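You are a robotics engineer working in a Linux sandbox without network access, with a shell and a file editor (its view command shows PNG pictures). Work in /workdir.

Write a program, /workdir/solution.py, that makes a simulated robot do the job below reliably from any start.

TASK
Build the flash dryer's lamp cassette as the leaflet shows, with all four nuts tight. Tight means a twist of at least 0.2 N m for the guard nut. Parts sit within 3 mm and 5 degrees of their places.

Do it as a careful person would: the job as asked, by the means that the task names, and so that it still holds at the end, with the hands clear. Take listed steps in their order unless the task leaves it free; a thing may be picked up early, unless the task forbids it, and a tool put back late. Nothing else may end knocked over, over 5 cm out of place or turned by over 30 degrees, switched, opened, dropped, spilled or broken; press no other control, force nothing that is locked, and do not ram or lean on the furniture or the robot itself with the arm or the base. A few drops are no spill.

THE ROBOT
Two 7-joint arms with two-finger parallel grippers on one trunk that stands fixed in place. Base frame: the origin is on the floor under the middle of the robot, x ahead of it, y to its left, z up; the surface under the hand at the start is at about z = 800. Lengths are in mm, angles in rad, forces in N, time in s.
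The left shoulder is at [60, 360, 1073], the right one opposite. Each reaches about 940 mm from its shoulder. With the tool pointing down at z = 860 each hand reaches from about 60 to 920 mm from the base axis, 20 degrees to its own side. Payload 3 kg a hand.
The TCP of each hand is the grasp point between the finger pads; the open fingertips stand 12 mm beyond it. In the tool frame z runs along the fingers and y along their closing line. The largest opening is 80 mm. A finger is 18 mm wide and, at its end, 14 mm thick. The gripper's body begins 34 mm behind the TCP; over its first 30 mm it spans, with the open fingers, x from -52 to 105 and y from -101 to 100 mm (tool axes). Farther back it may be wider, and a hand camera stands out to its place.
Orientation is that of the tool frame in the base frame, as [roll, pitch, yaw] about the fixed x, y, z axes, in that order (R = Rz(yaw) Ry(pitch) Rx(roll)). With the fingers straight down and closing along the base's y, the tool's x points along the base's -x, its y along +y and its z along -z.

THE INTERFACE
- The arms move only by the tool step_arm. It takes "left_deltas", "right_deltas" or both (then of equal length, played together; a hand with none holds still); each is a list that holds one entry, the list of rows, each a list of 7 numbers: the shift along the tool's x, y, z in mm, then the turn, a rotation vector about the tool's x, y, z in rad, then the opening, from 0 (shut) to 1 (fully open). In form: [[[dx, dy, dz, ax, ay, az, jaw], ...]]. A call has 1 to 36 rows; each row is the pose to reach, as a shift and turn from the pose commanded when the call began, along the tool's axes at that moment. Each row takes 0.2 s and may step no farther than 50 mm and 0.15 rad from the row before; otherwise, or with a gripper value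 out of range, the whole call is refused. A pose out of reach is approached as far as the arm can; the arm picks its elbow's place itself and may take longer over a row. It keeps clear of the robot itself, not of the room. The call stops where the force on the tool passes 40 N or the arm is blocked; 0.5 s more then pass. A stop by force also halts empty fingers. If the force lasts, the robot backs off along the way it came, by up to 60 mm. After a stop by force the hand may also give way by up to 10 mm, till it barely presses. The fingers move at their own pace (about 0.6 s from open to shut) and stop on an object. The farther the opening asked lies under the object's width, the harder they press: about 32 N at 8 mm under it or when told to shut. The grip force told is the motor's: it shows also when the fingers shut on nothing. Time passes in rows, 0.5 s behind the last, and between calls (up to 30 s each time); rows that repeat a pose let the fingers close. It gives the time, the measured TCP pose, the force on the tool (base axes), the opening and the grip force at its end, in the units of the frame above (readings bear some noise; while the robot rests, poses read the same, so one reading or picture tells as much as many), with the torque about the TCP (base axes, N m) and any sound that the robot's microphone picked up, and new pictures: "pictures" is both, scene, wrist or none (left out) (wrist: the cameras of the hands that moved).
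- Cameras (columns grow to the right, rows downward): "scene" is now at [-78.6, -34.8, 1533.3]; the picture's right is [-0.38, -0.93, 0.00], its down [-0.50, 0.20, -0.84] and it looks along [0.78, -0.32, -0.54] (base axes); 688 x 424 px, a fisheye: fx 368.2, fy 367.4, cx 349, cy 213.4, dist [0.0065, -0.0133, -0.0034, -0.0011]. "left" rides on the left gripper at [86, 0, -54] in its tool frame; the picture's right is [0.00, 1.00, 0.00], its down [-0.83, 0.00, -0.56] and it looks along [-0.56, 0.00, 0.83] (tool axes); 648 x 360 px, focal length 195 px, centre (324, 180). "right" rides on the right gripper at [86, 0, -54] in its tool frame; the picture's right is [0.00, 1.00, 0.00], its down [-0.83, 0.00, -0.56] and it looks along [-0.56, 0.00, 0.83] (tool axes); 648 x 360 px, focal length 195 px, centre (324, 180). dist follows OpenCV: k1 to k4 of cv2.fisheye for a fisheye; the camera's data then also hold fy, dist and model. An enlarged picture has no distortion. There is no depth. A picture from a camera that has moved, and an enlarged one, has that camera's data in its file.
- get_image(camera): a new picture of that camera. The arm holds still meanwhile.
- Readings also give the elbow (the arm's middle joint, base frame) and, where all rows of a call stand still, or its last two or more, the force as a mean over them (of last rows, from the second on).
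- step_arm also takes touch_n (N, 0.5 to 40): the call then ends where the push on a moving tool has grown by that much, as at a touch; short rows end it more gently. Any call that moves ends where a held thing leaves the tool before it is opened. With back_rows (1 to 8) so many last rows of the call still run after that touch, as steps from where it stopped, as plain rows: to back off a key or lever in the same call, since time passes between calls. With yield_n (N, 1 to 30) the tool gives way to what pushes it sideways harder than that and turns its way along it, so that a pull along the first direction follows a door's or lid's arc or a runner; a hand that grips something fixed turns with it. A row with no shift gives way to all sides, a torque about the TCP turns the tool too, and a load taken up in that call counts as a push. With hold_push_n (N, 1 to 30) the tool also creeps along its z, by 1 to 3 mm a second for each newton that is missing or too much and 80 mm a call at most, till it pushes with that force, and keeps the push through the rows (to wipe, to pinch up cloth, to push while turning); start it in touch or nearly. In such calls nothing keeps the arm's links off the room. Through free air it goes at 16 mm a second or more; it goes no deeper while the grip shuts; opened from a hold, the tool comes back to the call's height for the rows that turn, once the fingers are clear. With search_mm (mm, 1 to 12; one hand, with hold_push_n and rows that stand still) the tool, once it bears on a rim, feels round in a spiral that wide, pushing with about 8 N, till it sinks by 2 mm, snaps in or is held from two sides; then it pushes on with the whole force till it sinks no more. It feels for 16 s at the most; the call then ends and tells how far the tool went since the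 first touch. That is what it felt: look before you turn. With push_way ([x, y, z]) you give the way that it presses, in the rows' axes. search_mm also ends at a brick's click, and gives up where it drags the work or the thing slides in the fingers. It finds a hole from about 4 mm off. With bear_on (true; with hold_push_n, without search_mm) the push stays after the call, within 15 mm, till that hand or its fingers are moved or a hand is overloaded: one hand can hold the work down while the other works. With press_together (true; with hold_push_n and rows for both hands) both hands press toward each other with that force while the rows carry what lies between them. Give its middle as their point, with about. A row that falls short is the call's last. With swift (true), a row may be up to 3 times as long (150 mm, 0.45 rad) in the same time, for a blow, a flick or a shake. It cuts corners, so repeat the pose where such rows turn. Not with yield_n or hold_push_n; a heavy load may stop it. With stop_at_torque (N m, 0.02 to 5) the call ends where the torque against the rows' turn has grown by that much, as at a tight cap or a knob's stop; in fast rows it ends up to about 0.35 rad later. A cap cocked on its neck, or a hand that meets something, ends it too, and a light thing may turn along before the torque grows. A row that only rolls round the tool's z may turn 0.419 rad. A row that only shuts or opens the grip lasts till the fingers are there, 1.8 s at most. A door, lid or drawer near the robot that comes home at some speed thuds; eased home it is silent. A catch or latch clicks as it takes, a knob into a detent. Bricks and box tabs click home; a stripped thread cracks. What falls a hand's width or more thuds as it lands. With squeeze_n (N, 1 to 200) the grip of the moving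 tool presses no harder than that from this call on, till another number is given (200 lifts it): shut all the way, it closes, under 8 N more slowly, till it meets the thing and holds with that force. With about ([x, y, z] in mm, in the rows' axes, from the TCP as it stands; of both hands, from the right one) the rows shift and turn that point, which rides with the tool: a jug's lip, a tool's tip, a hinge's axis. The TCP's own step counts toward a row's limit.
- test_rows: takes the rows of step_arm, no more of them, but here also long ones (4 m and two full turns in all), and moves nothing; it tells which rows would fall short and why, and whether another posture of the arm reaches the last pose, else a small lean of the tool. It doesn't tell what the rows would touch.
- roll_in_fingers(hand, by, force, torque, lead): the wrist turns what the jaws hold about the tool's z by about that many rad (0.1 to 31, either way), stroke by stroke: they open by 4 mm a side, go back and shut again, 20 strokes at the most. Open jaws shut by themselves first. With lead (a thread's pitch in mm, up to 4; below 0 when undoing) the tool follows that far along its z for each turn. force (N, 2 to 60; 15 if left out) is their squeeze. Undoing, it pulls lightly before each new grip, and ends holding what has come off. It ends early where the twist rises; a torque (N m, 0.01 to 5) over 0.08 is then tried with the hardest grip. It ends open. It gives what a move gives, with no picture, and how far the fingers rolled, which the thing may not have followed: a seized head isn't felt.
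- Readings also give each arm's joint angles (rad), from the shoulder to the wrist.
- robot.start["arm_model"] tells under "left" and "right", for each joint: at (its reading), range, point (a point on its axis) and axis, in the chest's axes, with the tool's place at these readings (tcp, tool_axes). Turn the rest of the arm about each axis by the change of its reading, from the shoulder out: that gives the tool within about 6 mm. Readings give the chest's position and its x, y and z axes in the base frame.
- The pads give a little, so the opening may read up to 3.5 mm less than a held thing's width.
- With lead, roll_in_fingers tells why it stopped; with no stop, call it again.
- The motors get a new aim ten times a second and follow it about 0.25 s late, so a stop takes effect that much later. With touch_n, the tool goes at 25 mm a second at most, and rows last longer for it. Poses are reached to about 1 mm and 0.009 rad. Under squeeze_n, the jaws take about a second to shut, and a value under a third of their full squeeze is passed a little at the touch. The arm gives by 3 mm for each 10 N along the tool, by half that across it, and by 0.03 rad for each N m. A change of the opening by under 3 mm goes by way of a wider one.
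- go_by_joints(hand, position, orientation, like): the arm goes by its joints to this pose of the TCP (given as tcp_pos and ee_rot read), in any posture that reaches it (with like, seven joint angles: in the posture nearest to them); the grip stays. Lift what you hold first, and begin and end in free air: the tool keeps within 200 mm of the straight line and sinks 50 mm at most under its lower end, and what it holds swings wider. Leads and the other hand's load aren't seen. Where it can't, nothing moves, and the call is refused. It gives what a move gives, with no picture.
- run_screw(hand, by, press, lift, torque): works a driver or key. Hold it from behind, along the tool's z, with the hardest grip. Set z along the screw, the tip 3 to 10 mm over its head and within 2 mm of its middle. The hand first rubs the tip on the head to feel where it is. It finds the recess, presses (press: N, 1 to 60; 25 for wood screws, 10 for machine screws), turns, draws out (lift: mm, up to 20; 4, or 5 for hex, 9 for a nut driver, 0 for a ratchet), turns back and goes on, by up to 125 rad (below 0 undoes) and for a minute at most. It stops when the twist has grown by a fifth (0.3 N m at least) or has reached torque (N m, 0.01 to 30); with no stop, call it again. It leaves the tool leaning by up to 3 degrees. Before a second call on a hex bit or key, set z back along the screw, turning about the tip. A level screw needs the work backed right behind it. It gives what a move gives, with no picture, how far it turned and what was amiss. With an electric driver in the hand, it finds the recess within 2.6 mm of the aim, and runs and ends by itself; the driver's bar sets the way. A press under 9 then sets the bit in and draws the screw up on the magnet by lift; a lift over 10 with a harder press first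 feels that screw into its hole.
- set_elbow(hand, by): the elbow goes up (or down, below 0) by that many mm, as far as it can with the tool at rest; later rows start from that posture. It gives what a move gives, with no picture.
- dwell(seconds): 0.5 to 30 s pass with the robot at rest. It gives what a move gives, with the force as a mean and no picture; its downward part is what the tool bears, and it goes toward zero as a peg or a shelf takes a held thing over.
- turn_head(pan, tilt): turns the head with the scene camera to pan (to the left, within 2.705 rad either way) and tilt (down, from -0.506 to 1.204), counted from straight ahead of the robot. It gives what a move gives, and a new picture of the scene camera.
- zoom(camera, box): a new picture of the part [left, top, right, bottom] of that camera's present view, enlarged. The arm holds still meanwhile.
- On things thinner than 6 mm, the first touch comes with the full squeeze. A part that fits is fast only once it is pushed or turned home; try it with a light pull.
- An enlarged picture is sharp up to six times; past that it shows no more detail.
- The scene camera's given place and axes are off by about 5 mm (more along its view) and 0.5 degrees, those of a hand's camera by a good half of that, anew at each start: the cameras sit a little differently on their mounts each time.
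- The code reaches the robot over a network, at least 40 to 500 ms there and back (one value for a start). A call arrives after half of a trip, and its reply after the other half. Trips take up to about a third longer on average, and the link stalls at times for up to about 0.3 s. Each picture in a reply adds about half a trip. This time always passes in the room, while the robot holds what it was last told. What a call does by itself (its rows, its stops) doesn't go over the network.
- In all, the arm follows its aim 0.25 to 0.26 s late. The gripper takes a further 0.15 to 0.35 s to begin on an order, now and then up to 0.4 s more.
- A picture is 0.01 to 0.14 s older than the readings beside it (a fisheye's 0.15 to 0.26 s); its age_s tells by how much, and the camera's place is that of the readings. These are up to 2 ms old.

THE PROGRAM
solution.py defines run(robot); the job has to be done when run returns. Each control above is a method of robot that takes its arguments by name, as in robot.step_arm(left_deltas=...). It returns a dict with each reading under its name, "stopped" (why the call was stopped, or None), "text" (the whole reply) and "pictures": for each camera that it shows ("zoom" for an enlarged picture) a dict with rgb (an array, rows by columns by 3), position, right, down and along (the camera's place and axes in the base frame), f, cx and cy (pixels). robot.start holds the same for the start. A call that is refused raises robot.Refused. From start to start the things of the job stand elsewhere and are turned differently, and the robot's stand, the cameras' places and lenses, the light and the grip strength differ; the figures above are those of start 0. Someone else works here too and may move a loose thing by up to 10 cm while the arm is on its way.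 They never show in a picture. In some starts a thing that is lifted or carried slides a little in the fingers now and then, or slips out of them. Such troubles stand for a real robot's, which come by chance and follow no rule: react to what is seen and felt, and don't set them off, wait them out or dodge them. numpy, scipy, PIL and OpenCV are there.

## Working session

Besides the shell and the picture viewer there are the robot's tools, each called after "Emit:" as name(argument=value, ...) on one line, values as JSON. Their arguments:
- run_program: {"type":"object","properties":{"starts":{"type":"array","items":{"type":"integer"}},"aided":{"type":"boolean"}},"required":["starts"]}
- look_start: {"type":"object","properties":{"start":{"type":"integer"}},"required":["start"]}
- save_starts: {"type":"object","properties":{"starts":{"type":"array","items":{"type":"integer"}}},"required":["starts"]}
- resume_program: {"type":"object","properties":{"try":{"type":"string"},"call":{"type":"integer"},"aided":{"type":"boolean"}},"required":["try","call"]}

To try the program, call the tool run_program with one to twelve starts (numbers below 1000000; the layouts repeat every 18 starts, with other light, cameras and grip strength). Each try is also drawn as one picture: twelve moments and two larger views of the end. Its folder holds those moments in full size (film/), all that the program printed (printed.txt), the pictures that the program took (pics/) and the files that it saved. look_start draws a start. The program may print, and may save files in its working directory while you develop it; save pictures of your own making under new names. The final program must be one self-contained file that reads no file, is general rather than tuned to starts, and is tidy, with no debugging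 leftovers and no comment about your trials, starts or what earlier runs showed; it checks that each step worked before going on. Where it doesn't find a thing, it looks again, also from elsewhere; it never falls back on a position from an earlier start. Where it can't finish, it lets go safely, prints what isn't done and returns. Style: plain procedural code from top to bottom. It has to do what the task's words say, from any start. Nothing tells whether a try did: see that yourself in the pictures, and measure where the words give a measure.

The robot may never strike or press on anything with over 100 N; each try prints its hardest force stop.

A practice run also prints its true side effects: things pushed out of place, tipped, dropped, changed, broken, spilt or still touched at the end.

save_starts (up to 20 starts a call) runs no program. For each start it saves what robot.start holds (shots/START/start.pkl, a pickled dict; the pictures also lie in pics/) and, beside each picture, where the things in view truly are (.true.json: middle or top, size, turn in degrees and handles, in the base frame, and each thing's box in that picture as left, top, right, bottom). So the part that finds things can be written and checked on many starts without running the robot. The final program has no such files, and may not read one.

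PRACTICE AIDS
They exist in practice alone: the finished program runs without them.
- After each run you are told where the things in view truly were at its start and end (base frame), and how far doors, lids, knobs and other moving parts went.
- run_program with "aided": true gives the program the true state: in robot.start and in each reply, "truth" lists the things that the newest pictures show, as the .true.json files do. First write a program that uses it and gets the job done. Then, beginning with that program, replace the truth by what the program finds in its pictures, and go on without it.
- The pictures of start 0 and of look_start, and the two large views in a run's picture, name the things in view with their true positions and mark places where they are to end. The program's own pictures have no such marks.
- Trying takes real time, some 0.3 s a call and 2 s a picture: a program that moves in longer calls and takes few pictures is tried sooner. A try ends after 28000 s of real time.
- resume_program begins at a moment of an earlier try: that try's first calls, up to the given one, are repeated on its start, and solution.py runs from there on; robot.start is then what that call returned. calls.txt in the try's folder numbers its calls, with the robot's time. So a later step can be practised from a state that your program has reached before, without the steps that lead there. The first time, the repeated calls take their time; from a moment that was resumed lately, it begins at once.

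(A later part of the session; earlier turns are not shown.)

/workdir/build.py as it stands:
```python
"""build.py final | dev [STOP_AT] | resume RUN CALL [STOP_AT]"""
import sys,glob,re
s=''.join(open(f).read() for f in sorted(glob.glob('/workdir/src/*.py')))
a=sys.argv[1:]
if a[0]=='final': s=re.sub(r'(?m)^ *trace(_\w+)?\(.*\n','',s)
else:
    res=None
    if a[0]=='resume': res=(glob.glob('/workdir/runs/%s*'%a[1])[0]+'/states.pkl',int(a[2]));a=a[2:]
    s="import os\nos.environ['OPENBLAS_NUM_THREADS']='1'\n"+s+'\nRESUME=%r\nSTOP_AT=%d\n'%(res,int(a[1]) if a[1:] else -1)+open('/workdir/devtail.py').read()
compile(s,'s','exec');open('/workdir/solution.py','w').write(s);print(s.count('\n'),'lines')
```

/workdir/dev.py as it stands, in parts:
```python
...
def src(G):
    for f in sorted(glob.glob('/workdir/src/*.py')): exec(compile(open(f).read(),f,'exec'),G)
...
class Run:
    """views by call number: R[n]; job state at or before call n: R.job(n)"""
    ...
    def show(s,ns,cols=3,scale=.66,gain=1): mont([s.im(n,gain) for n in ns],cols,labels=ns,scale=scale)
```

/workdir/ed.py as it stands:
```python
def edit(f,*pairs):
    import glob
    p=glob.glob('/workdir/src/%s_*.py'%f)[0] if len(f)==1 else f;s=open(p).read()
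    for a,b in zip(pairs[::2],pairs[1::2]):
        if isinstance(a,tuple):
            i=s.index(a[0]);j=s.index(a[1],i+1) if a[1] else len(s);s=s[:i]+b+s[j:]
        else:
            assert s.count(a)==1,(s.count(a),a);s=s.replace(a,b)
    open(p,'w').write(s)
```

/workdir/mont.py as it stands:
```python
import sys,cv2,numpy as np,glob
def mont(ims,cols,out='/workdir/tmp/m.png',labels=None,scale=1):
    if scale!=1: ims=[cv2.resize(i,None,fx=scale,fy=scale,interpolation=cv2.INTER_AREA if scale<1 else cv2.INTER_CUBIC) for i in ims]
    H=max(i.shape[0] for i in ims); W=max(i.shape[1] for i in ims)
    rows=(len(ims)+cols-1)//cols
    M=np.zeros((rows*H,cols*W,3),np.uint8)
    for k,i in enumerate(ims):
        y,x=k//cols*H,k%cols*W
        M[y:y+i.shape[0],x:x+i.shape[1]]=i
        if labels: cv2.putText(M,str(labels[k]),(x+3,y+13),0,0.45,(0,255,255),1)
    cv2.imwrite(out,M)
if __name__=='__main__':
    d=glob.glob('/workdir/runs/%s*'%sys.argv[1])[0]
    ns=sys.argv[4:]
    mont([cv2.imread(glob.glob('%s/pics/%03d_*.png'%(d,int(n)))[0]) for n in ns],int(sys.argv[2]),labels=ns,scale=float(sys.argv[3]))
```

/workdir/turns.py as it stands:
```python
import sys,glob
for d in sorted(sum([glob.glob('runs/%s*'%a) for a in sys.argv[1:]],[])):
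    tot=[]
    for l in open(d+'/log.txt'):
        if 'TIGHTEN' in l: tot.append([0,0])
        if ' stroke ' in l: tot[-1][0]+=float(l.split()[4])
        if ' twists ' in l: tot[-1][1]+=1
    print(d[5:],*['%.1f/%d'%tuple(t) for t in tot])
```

Emit:
run_program(starts=[8012,9012,10012,11003,12014,13012,14013])

```text
start 8012: the program ran to its end; ended at 1692 s after 911 calls; force stops 0; side effects: none; picture: runs/034_start8012/film.png
truly, at the start (base frame, mm): lamp saddle middle [689.0, 246.0, 824.0], turned -67.0 degrees; lamp saddle middle [637.0, 223.0, 824.0], turned -45.0 degrees; lamp saddle middle [855.0, 50.0, 824.0], turned 5.0 degrees; lamp saddle middle [616.0, 329.0, 812.0], turned -112.0 degrees; lamp saddle middle [678.0, 161.0, 824.0], turned 115.0 degrees; lamp saddle middle [876.0, 9.0, 824.0], turned 129.0 degrees; lamp saddle middle [585.0, 21.0, 824.0], turned -15.0 degrees; lamp saddle middle [583.0, -21.0, 824.0], turned -167.0 degrees; quartz lamp middle [766.0, 180.0, 829.0], turned -90.0 degrees; quartz lamp middle [810.0, 304.0, 818.0], turned -177.0 degrees; quartz lamp middle [842.0, 180.0, 829.0], turned -90.0 degrees; quartz lamp middle [880.0, 180.0, 829.0], turned -90.0 degrees; keeper bar middle [597.0, 180.0, 825.0], turned -90.0 degrees; keeper bar middle [597.0, -340.0, 825.0], turned -90.0 degrees; lamp guard middle [860.0, -416.0, 822.0], turned -95.0 degrees; guard nut middle [585.0, -128.0, 820.0], turned 20.0 degrees
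truly, at the end (base frame, mm): lamp saddle middle [783.0, 7.0, 832.0], turned -90.0 degrees; lamp saddle middle [668.0, 7.0, 832.0], turned 90.0 degrees; lamp saddle middle [706.0, -169.0, 832.0], turned -90.0 degrees; lamp saddle middle [744.0, -169.0, 832.0], turned -91.0 degrees; lamp saddle middle [745.0, 7.0, 832.0], turned 90.0 degrees; lamp saddle middle [668.0, -169.0, 832.0], turned 90.0 degrees; lamp saddle middle [782.0, -169.0, 832.0], turned -90.0 degrees; lamp saddle middle [706.0, 7.0, 832.0], turned -90.0 degrees; quartz lamp middle [706.0, -82.0, 838.0], turned -90.0 degrees; quartz lamp middle [668.0, -81.0, 838.0], turned 90.0 degrees; quartz lamp middle [782.0, -82.0, 838.0], turned -90.0 degrees; quartz lamp middle [744.0, -82.0, 838.0], turned -90.0 degrees; keeper bar middle [725.0, 7.0, 849.0], turned 0.0 degrees; keeper bar middle [725.0, -170.0, 849.0], turned 180.0 degrees; lamp guard middle [725.0, -81.0, 864.0], turned -90.0 degrees; guard nut middle [637.0, -169.0, 870.0], turned 98.0 degrees
4 of 4 nuts are tight

start 9012: the program ran to its end; ended at 1462 s after 867 calls; force stops 0; side effects: none; picture: runs/034_start9012/film.png
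truly, at the start (base frame, mm): lamp saddle middle [537.0, 201.0, 812.0], turned 96.0 degrees; lamp saddle middle [903.0, 175.0, 824.0], turned 36.0 degrees; lamp saddle middle [879.0, -16.0, 824.0], turned -93.0 degrees; lamp saddle middle [711.0, 213.0, 824.0], turned -145.0 degrees; lamp saddle middle [837.0, 381.0, 810.0], turned 105.0 degrees; lamp saddle middle [541.0, 301.0, 810.0], turned -161.0 degrees; lamp saddle middle [577.0, 40.0, 824.0], turned -9.0 degrees; lamp saddle middle [638.0, 358.0, 824.0], turned -168.0 degrees; quartz lamp middle [766.0, 230.0, 829.0], turned -90.0 degrees; quartz lamp middle [804.0, 230.0, 829.0], turned -90.0 degrees; quartz lamp middle [842.0, 230.0, 829.0], turned -90.0 degrees; quartz lamp middle [957.0, 309.0, 807.0], turned -60.0 degrees; keeper bar middle [597.0, 230.0, 825.0], turned -90.0 degrees; keeper bar middle [597.0, -290.0, 825.0], turned -90.0 degrees; lamp guard middle [818.0, -321.0, 822.0], turned -88.0 degrees; guard nut middle [621.0, -457.0, 808.0], turned -110.0 degrees
truly, at the end (base frame, mm): lamp saddle middle [669.0, 57.0, 832.0], turned 90.0 degrees; lamp saddle middle [668.0, -119.0, 832.0], turned 90.0 degrees; lamp saddle middle [782.0, -119.0, 832.0], turned -90.0 degrees; lamp saddle middle [745.0, 57.0, 832.0], turned -90.0 degrees; lamp saddle middle [744.0, -119.0, 832.0], turned 90.0 degrees; lamp saddle middle [706.0, -119.0, 832.0], turned -90.0 degrees; lamp saddle middle [706.0, 57.0, 832.0], turned 90.0 degrees; lamp saddle middle [783.0, 57.0, 832.0], turned -90.0 degrees; quartz lamp middle [783.0, -32.0, 838.0], turned -90.0 degrees; quartz lamp middle [745.0, -32.0, 838.0], turned -90.0 degrees; quartz lamp middle [706.0, -32.0, 838.0], turned -90.0 degrees; quartz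 lamp middle [669.0, -32.0, 838.0], turned -90.0 degrees; keeper bar middle [725.0, 57.0, 849.0], turned 0.0 degrees; keeper bar middle [726.0, -119.0, 849.0], turned -180.0 degrees; lamp guard middle [726.0, -31.0, 864.0], turned -90.0 degrees; guard nut middle [813.0, -119.0, 870.0], turned -162.0 degrees
4 of 4 nuts are tight

start 10012: the program ran to its end; ended at 1698 s after 947 calls; force stops 0; side effects: none; picture: runs/034_start10012/film.png
truly, at the start (base frame, mm): lamp saddle middle [602.0, -35.0, 824.0], turned -177.0 degrees; lamp saddle middle [905.0, 91.0, 812.0], turned -59.0 degrees; lamp saddle middle [871.0, 171.0, 812.0], turned 150.0 degrees; lamp saddle middle [627.0, 103.0, 824.0], turned 40.0 degrees; lamp saddle middle [502.0, 191.0, 818.0], turned 123.0 degrees; lamp saddle middle [536.0, -179.0, 824.0], turned 179.0 degrees; lamp saddle middle [705.0, 78.0, 824.0], turned -123.0 degrees; lamp saddle middle [670.0, 34.0, 824.0], turned -155.0 degrees; quartz lamp middle [652.0, 236.0, 807.0], turned 3.0 degrees; quartz lamp middle [754.0, 80.0, 829.0], turned -90.0 degrees; quartz lamp middle [792.0, 80.0, 829.0], turned -90.0 degrees; quartz lamp middle [867.0, -98.0, 806.0], turned 91.0 degrees; keeper bar middle [547.0, 80.0, 825.0], turned -90.0 degrees; keeper bar middle [547.0, -440.0, 825.0], turned -90.0 degrees; lamp guard middle [745.0, -440.0, 822.0], turned -90.0 degrees; guard nut middle [583.0, -438.0, 820.0], turned -1.0 degrees
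truly, at the end (base frame, mm): lamp saddle middle [655.0, -92.0, 832.0], turned 90.0 degrees; lamp saddle middle [618.0, -268.0, 832.0], turned -90.0 degrees; lamp saddle middle [655.0, -268.0, 832.0], turned 90.0 degrees; lamp saddle middle [731.0, -92.0, 832.0], turned -90.0 degrees; lamp saddle middle [693.0, -268.0, 832.0], turned 90.0 degrees; lamp saddle middle [731.0, -268.0, 832.0], turned 90.0 degrees; lamp saddle middle [617.0, -92.0, 832.0], turned 90.0 degrees; lamp saddle middle [693.0, -92.0, 832.0], turned 90.0 degrees; quartz lamp middle [655.0, -181.0, 838.0], turned -90.0 degrees; quartz lamp middle [731.0, -179.0, 838.0], turned -90.0 degrees; quartz lamp middle [693.0, -181.0, 838.0], turned -90.0 degrees; quartz lamp middle [617.0, -181.0, 838.0], turned 90.0 degrees; keeper bar middle [674.0, -92.0, 849.0], turned -180.0 degrees; keeper bar middle [675.0, -268.0, 849.0], turned -180.0 degrees; lamp guard middle [675.0, -180.0, 864.0], turned -90.0 degrees; guard nut middle [586.0, -268.0, 870.0], turned 44.0 degrees
4 of 4 nuts are tight

start 11003: the program ran to its end; ended at 1433 s after 850 calls; force stops 1, the hardest at 40 N; side effects: none; picture: runs/034_start11003/film.png
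truly, at the start (base frame, mm): lamp saddle middle [722.0, 283.0, 812.0], turned 39.0 degrees; lamp saddle middle [662.0, 248.0, 824.0], turned -11.0 degrees; lamp saddle middle [881.0, -83.0, 810.0], turned 160.0 degrees; lamp saddle middle [483.0, 241.0, 812.0], turned 115.0 degrees; lamp saddle middle [597.0, 53.0, 824.0], turned -174.0 degrees; lamp saddle middle [500.0, -3.0, 818.0], turned 122.0 degrees; lamp saddle middle [584.0, 286.0, 810.0], turned 121.0 degrees; lamp saddle middle [815.0, -144.0, 824.0], turned 13.0 degrees; quartz lamp middle [716.0, 130.0, 829.0], turned -90.0 degrees; quartz lamp middle [754.0, 130.0, 829.0], turned -90.0 degrees; quartz lamp middle [792.0, 130.0, 829.0], turned -90.0 degrees; quartz lamp middle [627.0, 235.0, 818.0], turned -87.0 degrees; keeper bar middle [547.0, 130.0, 825.0], turned -90.0 degrees; keeper bar middle [547.0, -390.0, 825.0], turned -90.0 degrees; lamp guard middle [745.0, -390.0, 822.0], turned -90.0 degrees; guard nut middle [872.0, -235.0, 812.0], turned 85.0 degrees
truly, at the end (base frame, mm): lamp saddle middle [618.0, -44.0, 832.0], turned 90.0 degrees; lamp saddle middle [731.0, -220.0, 832.0], turned -90.0 degrees; lamp saddle middle [618.0, -220.0, 832.0], turned 90.0 degrees; lamp saddle middle [693.0, -220.0, 832.0], turned -90.0 degrees; lamp saddle middle [731.0, -44.0, 832.0], turned 90.0 degrees; lamp saddle middle [655.0, -44.0, 832.0], turned 90.0 degrees; lamp saddle middle [655.0, -220.0, 832.0], turned -90.0 degrees; lamp saddle middle [693.0, -44.0, 832.0], turned -90.0 degrees; quartz lamp middle [731.0, -132.0, 838.0], turned -90.0 degrees; quartz lamp middle [693.0, -133.0, 838.0], turned -90.0 degrees; quartz lamp middle [655.0, -133.0, 838.0], turned -90.0 degrees; quartz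 lamp middle [618.0, -133.0, 838.0], turned -90.0 degrees; keeper bar middle [674.0, -44.0, 849.0], turned -180.0 degrees; keeper bar middle [674.0, -220.0, 849.0], turned 180.0 degrees; lamp guard middle [674.0, -131.0, 864.0], turned -90.0 degrees; guard nut middle [587.0, -44.0, 870.0], turned 86.0 degrees
4 of 4 nuts are tight

start 12014: the program ran to its end; ended at 1389 s after 876 calls; force stops 0; side effects: none; picture: runs/034_start12014/film.png
truly, at the start (base frame, mm): lamp saddle middle [745.0, 61.0, 824.0], turned 175.0 degrees; lamp saddle middle [923.0, 121.0, 812.0], turned 146.0 degrees; lamp saddle middle [668.0, 176.0, 824.0], turned 157.0 degrees; lamp saddle middle [489.0, 28.0, 812.0], turned -120.0 degrees; lamp saddle middle [640.0, 245.0, 824.0], turned 159.0 degrees; lamp saddle middle [873.0, 113.0, 812.0], turned 152.0 degrees; lamp saddle middle [600.0, 66.0, 824.0], turned 92.0 degrees; lamp saddle middle [681.0, 51.0, 824.0], turned -17.0 degrees; quartz lamp middle [716.0, 130.0, 829.0], turned -90.0 degrees; quartz lamp middle [838.0, -84.0, 818.0], turned 87.0 degrees; quartz lamp middle [792.0, 130.0, 829.0], turned -90.0 degrees; quartz lamp middle [830.0, 130.0, 829.0], turned -90.0 degrees; keeper bar middle [547.0, 130.0, 825.0], turned -90.0 degrees; keeper bar middle [547.0, -390.0, 825.0], turned -90.0 degrees; lamp guard middle [729.0, -461.0, 822.0], turned -2.0 degrees; guard nut middle [694.0, -286.0, 820.0], turned -88.0 degrees
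truly, at the end (base frame, mm): lamp saddle middle [618.0, -219.0, 832.0], turned 90.0 degrees; lamp saddle middle [656.0, -218.0, 832.0], turned -90.0 degrees; lamp saddle middle [731.0, -43.0, 832.0], turned -90.0 degrees; lamp saddle middle [732.0, -218.0, 832.0], turned 90.0 degrees; lamp saddle middle [655.0, -43.0, 832.0], turned -90.0 degrees; lamp saddle middle [694.0, -218.0, 832.0], turned -90.0 degrees; lamp saddle middle [693.0, -43.0, 832.0], turned -90.0 degrees; lamp saddle middle [617.0, -43.0, 832.0], turned -90.0 degrees; quartz lamp middle [656.0, -131.0, 838.0], turned -90.0 degrees; quartz lamp middle [617.0, -130.0, 838.0], turned 90.0 degrees; quartz lamp middle [732.0, -131.0, 838.0], turned -90.0 degrees; quartz lamp middle [693.0, -131.0, 838.0], turned -90.0 degrees; keeper bar middle [674.0, -43.0, 849.0], turned -180.0 degrees; keeper bar middle [675.0, -219.0, 849.0], turned -180.0 degrees; lamp guard middle [675.0, -130.0, 864.0], turned 90.0 degrees; guard nut middle [763.0, -218.0, 870.0], turned -74.0 degrees
4 of 4 nuts are tight

start 13012: the program ran to its end; ended at 1872 s after 908 calls; force stops 0; side effects: none; picture: runs/034_start13012/film.png
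truly, at the start (base frame, mm): lamp saddle middle [594.0, 334.0, 812.0], turned -157.0 degrees; lamp saddle middle [634.0, 217.0, 824.0], turned 26.0 degrees; lamp saddle middle [521.0, -119.0, 824.0], turned 153.0 degrees; lamp saddle middle [678.0, 290.0, 824.0], turned 109.0 degrees; lamp saddle middle [670.0, 350.0, 812.0], turned 99.0 degrees; lamp saddle middle [852.0, -5.0, 824.0], turned 76.0 degrees; lamp saddle middle [730.0, 332.0, 812.0], turned 70.0 degrees; lamp saddle middle [881.0, 55.0, 810.0], turned -132.0 degrees; quartz lamp middle [716.0, 180.0, 829.0], turned -90.0 degrees; quartz lamp middle [754.0, 180.0, 829.0], turned -90.0 degrees; quartz lamp middle [950.0, 244.0, 806.0], turned 109.0 degrees; quartz lamp middle [830.0, 180.0, 829.0], turned -90.0 degrees; keeper bar middle [547.0, 180.0, 825.0], turned -90.0 degrees; keeper bar middle [547.0, -340.0, 825.0], turned -90.0 degrees; lamp guard middle [745.0, -340.0, 822.0], turned -90.0 degrees; guard nut middle [497.0, 21.0, 808.0], turned 28.0 degrees
truly, at the end (base frame, mm): lamp saddle middle [655.0, -169.0, 832.0], turned -90.0 degrees; lamp saddle middle [731.0, 7.0, 832.0], turned 90.0 degrees; lamp saddle middle [618.0, 7.0, 832.0], turned -90.0 degrees; lamp saddle middle [656.0, 7.0, 832.0], turned 90.0 degrees; lamp saddle middle [693.0, 7.0, 832.0], turned 90.0 degrees; lamp saddle middle [693.0, -168.0, 832.0], turned 90.0 degrees; lamp saddle middle [731.0, -168.0, 832.0], turned 90.0 degrees; lamp saddle middle [617.0, -169.0, 832.0], turned -90.0 degrees; quartz lamp middle [732.0, -81.0, 838.0], turned -90.0 degrees; quartz lamp middle [693.0, -81.0, 838.0], turned -90.0 degrees; quartz lamp middle [618.0, -82.0, 838.0], turned 90.0 degrees; quartz lamp middle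 [655.0, -82.0, 838.0], turned -90.0 degrees; keeper bar middle [674.0, 7.0, 849.0], turned 0.0 degrees; keeper bar middle [674.0, -169.0, 849.0], turned 180.0 degrees; lamp guard middle [674.0, -81.0, 864.0], turned -90.0 degrees; guard nut middle [587.0, -169.0, 870.0], turned -33.0 degrees
4 of 4 nuts are tight

start 14013: the program ran to its end; ended at 1323 s after 816 calls; force stops 0; side effects: none; picture: runs/034_start14013/film.png
truly, at the start (base frame, mm): lamp saddle middle [564.0, 296.0, 812.0], turned 158.0 degrees; lamp saddle middle [591.0, 151.0, 824.0], turned -178.0 degrees; lamp saddle middle [499.0, 181.0, 818.0], turned -45.0 degrees; lamp saddle middle [836.0, 154.0, 824.0], turned 86.0 degrees; lamp saddle middle [608.0, 39.0, 824.0], turned -26.0 degrees; lamp saddle middle [667.0, 300.0, 812.0], turned 27.0 degrees; lamp saddle middle [498.0, 279.0, 812.0], turned -140.0 degrees; lamp saddle middle [881.0, 58.0, 812.0], turned -79.0 degrees; quartz lamp middle [716.0, 130.0, 829.0], turned -90.0 degrees; quartz lamp middle [754.0, 130.0, 829.0], turned -90.0 degrees; quartz lamp middle [792.0, 130.0, 829.0], turned -90.0 degrees; quartz lamp middle [821.0, -125.0, 818.0], turned -84.0 degrees; keeper bar middle [547.0, 130.0, 825.0], turned -90.0 degrees; keeper bar middle [547.0, -390.0, 825.0], turned -90.0 degrees; lamp guard middle [745.0, -390.0, 822.0], turned -90.0 degrees; guard nut middle [847.0, -261.0, 820.0], turned 18.0 degrees
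truly, at the end (base frame, mm): lamp saddle middle [618.0, -42.0, 832.0], turned -90.0 degrees; lamp saddle middle [694.0, -42.0, 832.0], turned 90.0 degrees; lamp saddle middle [732.0, -218.0, 832.0], turned 90.0 degrees; lamp saddle middle [694.0, -218.0, 832.0], turned 90.0 degrees; lamp saddle middle [732.0, -42.0, 832.0], turned -90.0 degrees; lamp saddle middle [656.0, -42.0, 832.0], turned 90.0 degrees; lamp saddle middle [656.0, -218.0, 832.0], turned -90.0 degrees; lamp saddle middle [618.0, -218.0, 832.0], turned -90.0 degrees; quartz lamp middle [732.0, -131.0, 838.0], turned -90.0 degrees; quartz lamp middle [694.0, -131.0, 838.0], turned -90.0 degrees; quartz lamp middle [657.0, -131.0, 838.0], turned -90.0 degrees; quartz lamp middle [618.0, -130.0, 838.0], turned -90.0 degrees; keeper bar middle [675.0, -42.0, 849.0], turned -180.0 degrees; keeper bar middle [675.0, -218.0, 849.0], turned -180.0 degrees; lamp guard middle [675.0, -130.0, 864.0], turned -90.0 degrees; guard nut middle [763.0, -42.0, 870.0], turned 84.0 degrees
4 of 4 nuts are tight
```

```bash
cd /workdir && python3 audit.py 034 | cut -c1-220 | grep -v "out of reach\|twists\|held thing\|creep"; python3 turns.py 034
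```

```text
== runs/034_start10012 947 1697 STATE 0 open; real 2993 cpu 128 mem 494 ['4 of 4 nuts are tight']
    s+ s+ s+ s+ s+ s+ S_s+ S__s+ l+ l+ L+ >>>>>>>L>L_L+ b+ b+ g+ n+ n+ n+ n_n+ tttt
== runs/034_start11003 850 1431 STATE 0 open; real 2670 cpu 102 mem 424 ['4 of 4 nuts are tight']
    s+ s+ s+ S+ S_s+ s+ S_SS_s+ s_s_s+ L+ L+ L+ L+ b+ b+ g+ n+ n+ n+ n_n_n+ tttt
     200 stopped in row 1 (left hand): the force on the tool passed its limit at 40 N (the readings are from after the stop); the commanded
== runs/034_start12014 876 1388 STATE 0 open; real 2645 cpu 84 mem 398 ['4 of 4 nuts are tight']
    S!S+ S+ S+ S_S+ s+ S_s+ S_s+ L_S+ L+ L+ L+ l+ b+ b+ g+ n+ n+ n+ n_n+ tttt
     43 MISTAKEN saddle <640.3 244.3 823.9 y158.8 t0.0>
     481 the right tool went since the first touch: [-0.5, -0.1, -1.2]
== runs/034_start13012 908 1866 STATE 0 open; real 3346 cpu 82 mem 415 ['4 of 4 nuts are tight']
    S+ S+ S+ S+ S_s+ s+ S_S+ S_S_S+ L+ L+ L+ >L_L+ B+ b+ g+ N+ N+ n+ n_n+ tttt
     207 the left tool went since the first touch: [-0.3, 0.8, -0.2]
== runs/034_start14013 816 1322 STATE 0 open; real 2533 cpu 86 mem 388 ['4 of 4 nuts are tight']
    s+ s+ S+ S+ s_s+ S+ S_s+ S_S_s+ L+ L+ L+ l+ b+ b+ g+ n+ n+ n+ n_n+ tttt
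== runs/034_start8012 911 1689 STATE 0 open; real 3185 cpu 87 mem 409 ['4 of 4 nuts are tight']
    S+ S+ S+ S+ s+ S_s+ S+_s+ L_S_s+ L+ L+ L+ L+ B+ b+ g+ n_n_N+ N+ n+ n_n+ tttt
== runs/034_start9012 867 1461 STATE 0 open; real 2821 cpu 94 mem 455 ['4 of 4 nuts are tight']
    S+ S+ S+ S_S+ S+ S_s+ S_S+ S_S+ L+ L+ L+ L_L+ B+ b+ g+ N+ n+ n+ n+ tttt
     268 the left tool went since the first touch: [0.5, 0.9, -0.2]
034_start10012 36.9/2 37.3/2 37.1/2 36.5/2
034_start11003 36.3/2 36.9/2 36.7/2 37.1/2
034_start12014 39.2/2 37.6/2 37.0/2 38.3/3
034_start13012 36.8/2 38.3/3 37.7/2 38.6/2
034_start14013 36.3/2 36.7/2 36.5/2 36.1/2
034_start8012 36.5/2 36.3/2 36.9/2 37.0/2
034_start9012 36.3/2 36.5/2 36.7/2 37.7/2
```

```bash
cd /workdir && ./lg 034_start11003 190 204; grep -h "passed its limit" runs/02[2-9]*/log.txt runs/03*/log.txt | grep -o "limit at [0-9]* N" | sort | uniq -c; cat > t61.py <<'E'
from dev import *
src(globals());R=Run(globals(),'034_start11003');ns=[n for n in R.V if 193<=n<=222 and R.V[n]['camera']!='scene'];print(ns);R.show(ns[:4],cols=2,scale=.9)
E
python3 t61.py
```

```text
190 360     ! step_arm touch 4 
190 360   aside (-0.60 0.65 -0.03)
193 363 STATE 13 open; real 531 cpu 50 mem 359
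193 363 PLAN left saddle <638.5 86.1 821.7 y172.3 t90.0> <635.0 86.1 827.7 y0.2 t150.0> 38.00 False 12.93
194 373   travel left <635.0 86.1 927.7 y0.2 t150.0> q (0.15 0.36 0.27 2.12 -1.00 0.34 -1.85) (237 308 1341)
196 376   travel left <636.6 86.5 869.7 y0.2 t150.0> q (0.23 0.48 0.17 2.07 -1.20 0.27 -1.65) (270 299 1315)
197 376  replan (<635.9 86.3 827.7 y0.4 t150.0> <0.0 0.0 7.0 y180.0 t120.0> 38.00 False 12.93)
199 380   at part (2.02 1.20 -0.54) (-0.40 0.00 0.70)
200 381     ! step_arm stopped in row 1 (left hand): the force on the tool passed its limit at 40 N (the readings are from after the stop); the commanded pose is now the 
200 381   holding 29.60 24 0.10 (0.90 -1.00 0.20)
203 386 STATE 13 open; real 559 cpu 53 mem 359
204 393   travel left <380.0 640.0 1080.0 y180.0 t180.0> q (-0.74 -0.39 0.01 2.46 0.01 1.07 -0.73) (27.60 330 1396)
      3 limit at 40 N
[193, 195, 197, 214, 216, 222]
```

View /workdir/tmp/m.png

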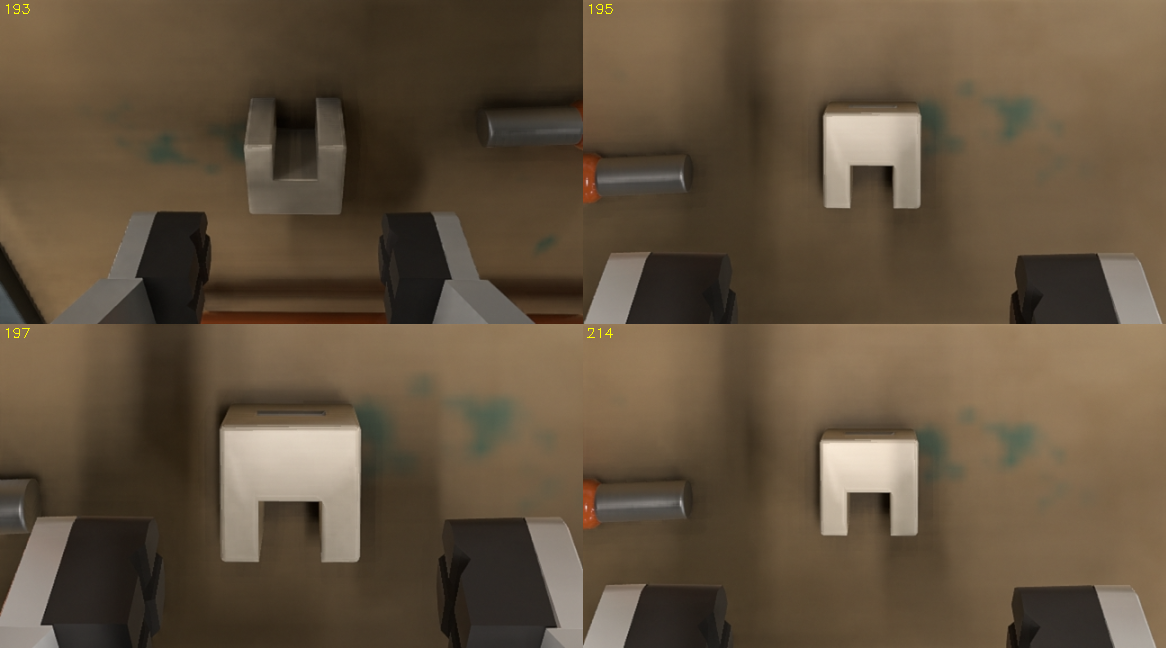

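```bash
cd /workdir && python3 build.py final && awk 'length>120{print FILENAME": "FNR}' solution.py; grep -n -i "trace\|debug\|open(\|trial\|earlier\|layout\|run [0-9]\|start [0-9]\|todo\|print(" solution.py; grep -n "^ *#" solution.py | grep -v -- "-----"; python3 - <<'E'
import ast
s=open('/workdir/solution.py').read()
t=ast.parse(s)
print([ (n.name,n.end_lineno-n.lineno) for n in t.body if isinstance(n,ast.FunctionDef) and n.end_lineno-n.lineno>28])
print('\n\n\n\n' in s, ' \n' in s)
E
head -8 solution.py
```

```text
2003 lines
400:    """How strong an edge of the given direction is at pixels (edge points x trials x 2)."""
419:    trials = pixels[:, None] + steps[:, None] * across[:, None]
420:    strength, light = (edge_strength(view, trials, across, linear) for linear in (False, exact))
658:def footprint(kind):
777:        boxes, yaws, least = footprint(kind)
1231:    """A saddle's or nut's pose in a first close view. The earlier view helps to tell which side is up."""
1750:            print("a", part["kind"], "slipped out of the fingers")
1988:        print(f"not done: {due.count(kind)} {kind}(s) not in place")
1990:    print(f"{tight} of {COUNTS['nut']} nuts are tight")
2002:            print("stopped:", trouble)
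204:# The bench frame lies in the middle of the cassette's plate, on its top face.
305:# The parts' places in the bench frame, in the leaflet's order, and how far each part slides down to get there.
[('find_parts', 39), ('tighten', 30)]
False False
"""Build the lamp cassette: saddles, lamps, keeper bars, guard, nuts.

Lengths are in mm, angles in rad. A pose is a 4 x 4 matrix in the base frame.
Parts are found by fitting the edges of their models to the pictures.
"""
import itertools

import cv2
```

```bash
cd /workdir && sed -i 's/\btrials\b/probes/g' src/c_fit.py && python3 - <<'E'
from ed import edit
edit('a','''Parts are found by fitting the edges of their models to the pictures.
''','''Parts are found by fitting the edges of their models to the pictures. One hand at a time brings them to their
seats, by way of the board if they have to be turned over or handed on. A height map keeps the hands clear.
''')
E
python3 build.py final && awk 'length>120{print FILENAME": "FNR}' solution.py; cp solution.py final_v1.py; md5sum solution.py
```

```text
2004 lines
8868039b3e105db610920e73da85e7c6  solution.py
```

Emit:
run_program(starts=[20001,20002,20003,20004,20005,20006])

```text
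start 20001: the program ran to its end; ended at 1342 s after 795 calls; force stops 0; side effects: none; picture: runs/035_start20001/film.png
truly, at the start (base frame, mm): lamp saddle middle [667.0, 235.0, 824.0], turned 133.0 degrees; lamp saddle middle [486.0, 235.0, 810.0], turned 139.0 degrees; lamp saddle middle [533.0, 39.0, 824.0], turned 24.0 degrees; lamp saddle middle [875.0, 141.0, 812.0], turned 103.0 degrees; lamp saddle middle [491.0, 108.0, 812.0], turned 0.0 degrees; lamp saddle middle [825.0, -42.0, 824.0], turned 21.0 degrees; lamp saddle middle [525.0, -4.0, 824.0], turned -32.0 degrees; lamp saddle middle [808.0, -173.0, 824.0], turned 12.0 degrees; quartz lamp middle [716.0, 180.0, 829.0], turned -90.0 degrees; quartz lamp middle [754.0, 180.0, 829.0], turned -90.0 degrees; quartz lamp middle [792.0, 180.0, 829.0], turned -90.0 degrees; quartz lamp middle [613.0, 364.0, 806.0], turned 164.0 degrees; keeper bar middle [547.0, 180.0, 825.0], turned -90.0 degrees; keeper bar middle [547.0, -340.0, 825.0], turned -90.0 degrees; lamp guard middle [734.0, -351.0, 822.0], turned -67.0 degrees; guard nut middle [524.0, -94.0, 820.0], turned -71.0 degrees
truly, at the end (base frame, mm): lamp saddle middle [694.0, 7.0, 832.0], turned -90.0 degrees; lamp saddle middle [618.0, -169.0, 832.0], turned -90.0 degrees; lamp saddle middle [656.0, 7.0, 832.0], turned 90.0 degrees; lamp saddle middle [618.0, 7.0, 832.0], turned -90.0 degrees; lamp saddle middle [732.0, -169.0, 832.0], turned -90.0 degrees; lamp saddle middle [656.0, -169.0, 832.0], turned -90.0 degrees; lamp saddle middle [732.0, 7.0, 832.0], turned 90.0 degrees; lamp saddle middle [694.0, -169.0, 832.0], turned -90.0 degrees; quartz lamp middle [732.0, -82.0, 838.0], turned -90.0 degrees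; quartz lamp middle [694.0, -82.0, 838.0], turned -90.0 degrees; quartz lamp middle [656.0, -82.0, 838.0], turned -90.0 degrees; quartz lamp middle [618.0, -82.0, 838.0], turned 90.0 degrees; keeper bar middle [676.0, 7.0, 849.0], turned 0.0 degrees; keeper bar middle [675.0, -169.0, 849.0], turned -180.0 degrees; lamp guard middle [676.0, -81.0, 864.0], turned -90.0 degrees; guard nut middle [763.0, 7.0, 870.0], turned -97.0 degrees
4 of 4 nuts are tight

start 20002: the program ran to its end; ended at 1845 s after 922 calls; force stops 0; side effects: none; picture: runs/035_start20002/film.png
truly, at the start (base frame, mm): lamp saddle middle [602.0, -35.0, 824.0], turned -177.0 degrees; lamp saddle middle [905.0, 91.0, 812.0], turned -59.0 degrees; lamp saddle middle [871.0, 171.0, 812.0], turned 150.0 degrees; lamp saddle middle [627.0, 103.0, 824.0], turned 40.0 degrees; lamp saddle middle [502.0, 191.0, 818.0], turned 123.0 degrees; lamp saddle middle [536.0, -179.0, 824.0], turned 179.0 degrees; lamp saddle middle [705.0, 78.0, 824.0], turned -123.0 degrees; lamp saddle middle [670.0, 34.0, 824.0], turned -155.0 degrees; quartz lamp middle [652.0, 236.0, 807.0], turned 3.0 degrees; quartz lamp middle [754.0, 80.0, 829.0], turned -90.0 degrees; quartz lamp middle [792.0, 80.0, 829.0], turned -90.0 degrees; quartz lamp middle [867.0, -98.0, 806.0], turned 91.0 degrees; keeper bar middle [547.0, 80.0, 825.0], turned -90.0 degrees; keeper bar middle [547.0, -440.0, 825.0], turned -90.0 degrees; lamp guard middle [745.0, -440.0, 822.0], turned -90.0 degrees; guard nut middle [583.0, -438.0, 820.0], turned -1.0 degrees
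truly, at the end (base frame, mm): lamp saddle middle [731.0, -269.0, 832.0], turned 90.0 degrees; lamp saddle middle [617.0, -269.0, 832.0], turned -90.0 degrees; lamp saddle middle [655.0, -269.0, 832.0], turned 90.0 degrees; lamp saddle middle [731.0, -93.0, 832.0], turned -90.0 degrees; lamp saddle middle [693.0, -269.0, 832.0], turned 90.0 degrees; lamp saddle middle [694.0, -93.0, 832.0], turned 90.0 degrees; lamp saddle middle [618.0, -92.0, 832.0], turned 90.0 degrees; lamp saddle middle [656.0, -93.0, 832.0], turned 90.0 degrees; quartz lamp middle [656.0, -182.0, 838.0], turned -90.0 degrees; quartz lamp middle [732.0, -180.0, 838.0], turned -90.0 degrees; quartz lamp middle [693.0, -182.0, 838.0], turned -90.0 degrees; quartz lamp middle [618.0, -182.0, 838.0], turned 90.0 degrees; keeper bar middle [674.0, -93.0, 849.0], turned 180.0 degrees; keeper bar middle [674.0, -269.0, 849.0], turned 180.0 degrees; lamp guard middle [675.0, -181.0, 864.0], turned -90.0 degrees; guard nut middle [586.0, -269.0, 870.0], turned 53.0 degrees
a nut slipped out of the fingers
a nut slipped out of the fingers
4 of 4 nuts are tight

start 20003: the program ran to its end; ended at 1705 s after 846 calls; force stops 0; side effects: none; picture: runs/035_start20003/film.png
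truly, at the start (base frame, mm): lamp saddle middle [722.0, 283.0, 812.0], turned 39.0 degrees; lamp saddle middle [662.0, 248.0, 824.0], turned -11.0 degrees; lamp saddle middle [881.0, -83.0, 810.0], turned 160.0 degrees; lamp saddle middle [483.0, 241.0, 812.0], turned 115.0 degrees; lamp saddle middle [597.0, 53.0, 824.0], turned -174.0 degrees; lamp saddle middle [500.0, -3.0, 818.0], turned 122.0 degrees; lamp saddle middle [584.0, 286.0, 810.0], turned 121.0 degrees; lamp saddle middle [815.0, -144.0, 824.0], turned 13.0 degrees; quartz lamp middle [716.0, 130.0, 829.0], turned -90.0 degrees; quartz lamp middle [754.0, 130.0, 829.0], turned -90.0 degrees; quartz lamp middle [792.0, 130.0, 829.0], turned -90.0 degrees; quartz lamp middle [627.0, 235.0, 818.0], turned -87.0 degrees; keeper bar middle [547.0, 130.0, 825.0], turned -90.0 degrees; keeper bar middle [547.0, -390.0, 825.0], turned -90.0 degrees; lamp guard middle [745.0, -390.0, 822.0], turned -90.0 degrees; guard nut middle [872.0, -235.0, 812.0], turned 85.0 degrees
truly, at the end (base frame, mm): lamp saddle middle [694.0, -219.0, 832.0], turned -90.0 degrees; lamp saddle middle [619.0, -43.0, 832.0], turned 90.0 degrees; lamp saddle middle [618.0, -219.0, 832.0], turned 90.0 degrees; lamp saddle middle [732.0, -219.0, 832.0], turned -90.0 degrees; lamp saddle middle [733.0, -44.0, 832.0], turned 90.0 degrees; lamp saddle middle [657.0, -43.0, 832.0], turned 90.0 degrees; lamp saddle middle [656.0, -219.0, 832.0], turned 90.0 degrees; lamp saddle middle [695.0, -43.0, 832.0], turned -90.0 degrees; quartz lamp middle [732.0, -131.0, 838.0], turned -90.0 degrees; quartz lamp middle [657.0, -132.0, 838.0], turned -90.0 degrees; quartz lamp middle [694.0, -132.0, 838.0], turned -90.0 degrees; quartz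 lamp middle [618.0, -132.0, 838.0], turned -90.0 degrees; keeper bar middle [675.0, -43.0, 849.0], turned -180.0 degrees; keeper bar middle [675.0, -220.0, 849.0], turned 180.0 degrees; lamp guard middle [676.0, -131.0, 864.0], turned -90.0 degrees; guard nut middle [587.0, -43.0, 870.0], turned -172.0 degrees
4 of 4 nuts are tight

start 20004: the program ran to its end; ended at 1231 s after 786 calls; force stops 0; side effects: none; picture: runs/035_start20004/film.png
truly, at the start (base frame, mm): lamp saddle middle [690.0, 410.0, 812.0], turned -21.0 degrees; lamp saddle middle [684.0, 175.0, 824.0], turned 10.0 degrees; lamp saddle middle [536.0, -38.0, 824.0], turned -47.0 degrees; lamp saddle middle [592.0, 383.0, 812.0], turned -158.0 degrees; lamp saddle middle [540.0, 93.0, 824.0], turned -160.0 degrees; lamp saddle middle [721.0, 359.0, 824.0], turned 152.0 degrees; lamp saddle middle [600.0, 301.0, 824.0], turned 82.0 degrees; lamp saddle middle [853.0, 93.0, 824.0], turned 145.0 degrees; quartz lamp middle [716.0, 230.0, 829.0], turned -90.0 degrees; quartz lamp middle [754.0, 230.0, 829.0], turned -90.0 degrees; quartz lamp middle [792.0, 230.0, 829.0], turned -90.0 degrees; quartz lamp middle [830.0, 230.0, 829.0], turned -90.0 degrees; keeper bar middle [547.0, 230.0, 825.0], turned -90.0 degrees; keeper bar middle [547.0, -290.0, 825.0], turned -90.0 degrees; lamp guard middle [745.0, -290.0, 822.0], turned -90.0 degrees; guard nut middle [825.0, -24.0, 820.0], turned 179.0 degrees
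truly, at the end (base frame, mm): lamp saddle middle [694.0, 58.0, 832.0], turned 90.0 degrees; lamp saddle middle [618.0, -118.0, 832.0], turned -90.0 degrees; lamp saddle middle [694.0, -118.0, 832.0], turned 90.0 degrees; lamp saddle middle [618.0, 58.0, 832.0], turned -90.0 degrees; lamp saddle middle [732.0, -118.0, 832.0], turned -90.0 degrees; lamp saddle middle [656.0, 58.0, 832.0], turned -90.0 degrees; lamp saddle middle [732.0, 58.0, 832.0], turned 90.0 degrees; lamp saddle middle [656.0, -118.0, 832.0], turned -90.0 degrees; quartz lamp middle [732.0, -30.0, 838.0], turned -90.0 degrees; quartz lamp middle [694.0, -31.0, 838.0], turned -90.0 degrees; quartz lamp middle [618.0, -31.0, 838.0], turned -90.0 degrees; quartz lamp middle [656.0, -31.0, 838.0], turned -90.0 degrees; keeper bar middle [676.0, 58.0, 849.0], turned 0.0 degrees; keeper bar middle [675.0, -119.0, 849.0], turned 0.0 degrees; lamp guard middle [675.0, -30.0, 864.0], turned -90.0 degrees; guard nut middle [763.0, -118.0, 870.0], turned 144.0 degrees
4 of 4 nuts are tight

start 20005: the program ran to its end; ended at 1328 s after 811 calls; force stops 0; side effects: none; picture: runs/035_start20005/film.png
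truly, at the start (base frame, mm): lamp saddle middle [661.0, 125.0, 824.0], turned 7.0 degrees; lamp saddle middle [498.0, 176.0, 812.0], turned -91.0 degrees; lamp saddle middle [664.0, 355.0, 824.0], turned -156.0 degrees; lamp saddle middle [886.0, -57.0, 812.0], turned 90.0 degrees; lamp saddle middle [759.0, 117.0, 824.0], turned 89.0 degrees; lamp saddle middle [870.0, 237.0, 818.0], turned 49.0 degrees; lamp saddle middle [872.0, -3.0, 812.0], turned 36.0 degrees; lamp saddle middle [572.0, 388.0, 812.0], turned 178.0 degrees; quartz lamp middle [716.0, 230.0, 829.0], turned -90.0 degrees; quartz lamp middle [811.0, -8.0, 818.0], turned 95.0 degrees; quartz lamp middle [792.0, 230.0, 829.0], turned -90.0 degrees; quartz lamp middle [830.0, 230.0, 829.0], turned -90.0 degrees; keeper bar middle [547.0, 230.0, 825.0], turned -90.0 degrees; keeper bar middle [547.0, -290.0, 825.0], turned -90.0 degrees; lamp guard middle [761.0, -319.0, 822.0], turned -17.0 degrees; guard nut middle [496.0, -265.0, 808.0], turned 27.0 degrees
truly, at the end (base frame, mm): lamp saddle middle [693.0, 57.0, 832.0], turned 90.0 degrees; lamp saddle middle [655.0, 57.0, 832.0], turned -90.0 degrees; lamp saddle middle [731.0, 57.0, 832.0], turned -90.0 degrees; lamp saddle middle [655.0, -119.0, 832.0], turned -90.0 degrees; lamp saddle middle [617.0, 57.0, 832.0], turned -90.0 degrees; lamp saddle middle [693.0, -119.0, 832.0], turned 90.0 degrees; lamp saddle middle [617.0, -118.0, 832.0], turned -90.0 degrees; lamp saddle middle [731.0, -119.0, 832.0], turned 90.0 degrees; quartz lamp middle [731.0, -31.0, 838.0], turned -90.0 degrees; quartz lamp middle [617.0, -31.0, 838.0], turned 90.0 degrees; quartz lamp middle [693.0, -32.0, 838.0], turned -90.0 degrees; quartz lamp middle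 [656.0, -32.0, 838.0], turned -90.0 degrees; keeper bar middle [674.0, 57.0, 849.0], turned 0.0 degrees; keeper bar middle [674.0, -119.0, 849.0], turned 0.0 degrees; lamp guard middle [674.0, -31.0, 864.0], turned 90.0 degrees; guard nut middle [762.0, 58.0, 870.0], turned 158.0 degrees
4 of 4 nuts are tight

start 20006: the program ran to its end; ended at 1575 s after 830 calls; force stops 0; side effects: none; picture: runs/035_start20006/film.png
truly, at the start (base frame, mm): lamp saddle middle [745.0, 61.0, 824.0], turned 175.0 degrees; lamp saddle middle [923.0, 121.0, 812.0], turned 146.0 degrees; lamp saddle middle [668.0, 176.0, 824.0], turned 157.0 degrees; lamp saddle middle [489.0, 28.0, 812.0], turned -120.0 degrees; lamp saddle middle [640.0, 245.0, 824.0], turned 159.0 degrees; lamp saddle middle [873.0, 113.0, 812.0], turned 152.0 degrees; lamp saddle middle [600.0, 66.0, 824.0], turned 92.0 degrees; lamp saddle middle [681.0, 51.0, 824.0], turned -17.0 degrees; quartz lamp middle [716.0, 130.0, 829.0], turned -90.0 degrees; quartz lamp middle [838.0, -84.0, 818.0], turned 87.0 degrees; quartz lamp middle [792.0, 130.0, 829.0], turned -90.0 degrees; quartz lamp middle [830.0, 130.0, 829.0], turned -90.0 degrees; keeper bar middle [547.0, 130.0, 825.0], turned -90.0 degrees; keeper bar middle [547.0, -390.0, 825.0], turned -90.0 degrees; lamp guard middle [729.0, -461.0, 822.0], turned -2.0 degrees; guard nut middle [694.0, -286.0, 820.0], turned -88.0 degrees
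truly, at the end (base frame, mm): lamp saddle middle [618.0, -219.0, 832.0], turned 90.0 degrees; lamp saddle middle [656.0, -219.0, 832.0], turned -90.0 degrees; lamp saddle middle [732.0, -43.0, 832.0], turned -90.0 degrees; lamp saddle middle [732.0, -219.0, 832.0], turned 90.0 degrees; lamp saddle middle [693.0, -43.0, 832.0], turned -90.0 degrees; lamp saddle middle [694.0, -219.0, 832.0], turned -90.0 degrees; lamp saddle middle [655.0, -43.0, 832.0], turned 90.0 degrees; lamp saddle middle [617.0, -43.0, 832.0], turned -90.0 degrees; quartz lamp middle [655.0, -132.0, 838.0], turned -90.0 degrees; quartz lamp middle [617.0, -131.0, 838.0], turned 90.0 degrees; quartz lamp middle [694.0, -132.0, 838.0], turned -90.0 degrees; quartz lamp middle [732.0, -132.0, 838.0], turned -90.0 degrees; keeper bar middle [674.0, -43.0, 849.0], turned -180.0 degrees; keeper bar middle [674.0, -220.0, 849.0], turned -180.0 degrees; lamp guard middle [674.0, -132.0, 864.0], turned 90.0 degrees; guard nut middle [762.0, -219.0, 870.0], turned -62.0 degrees
4 of 4 nuts are tight
```

```bash
cd /workdir; md5sum solution.py
```

```text
8868039b3e105db610920e73da85e7c6  solution.py
```

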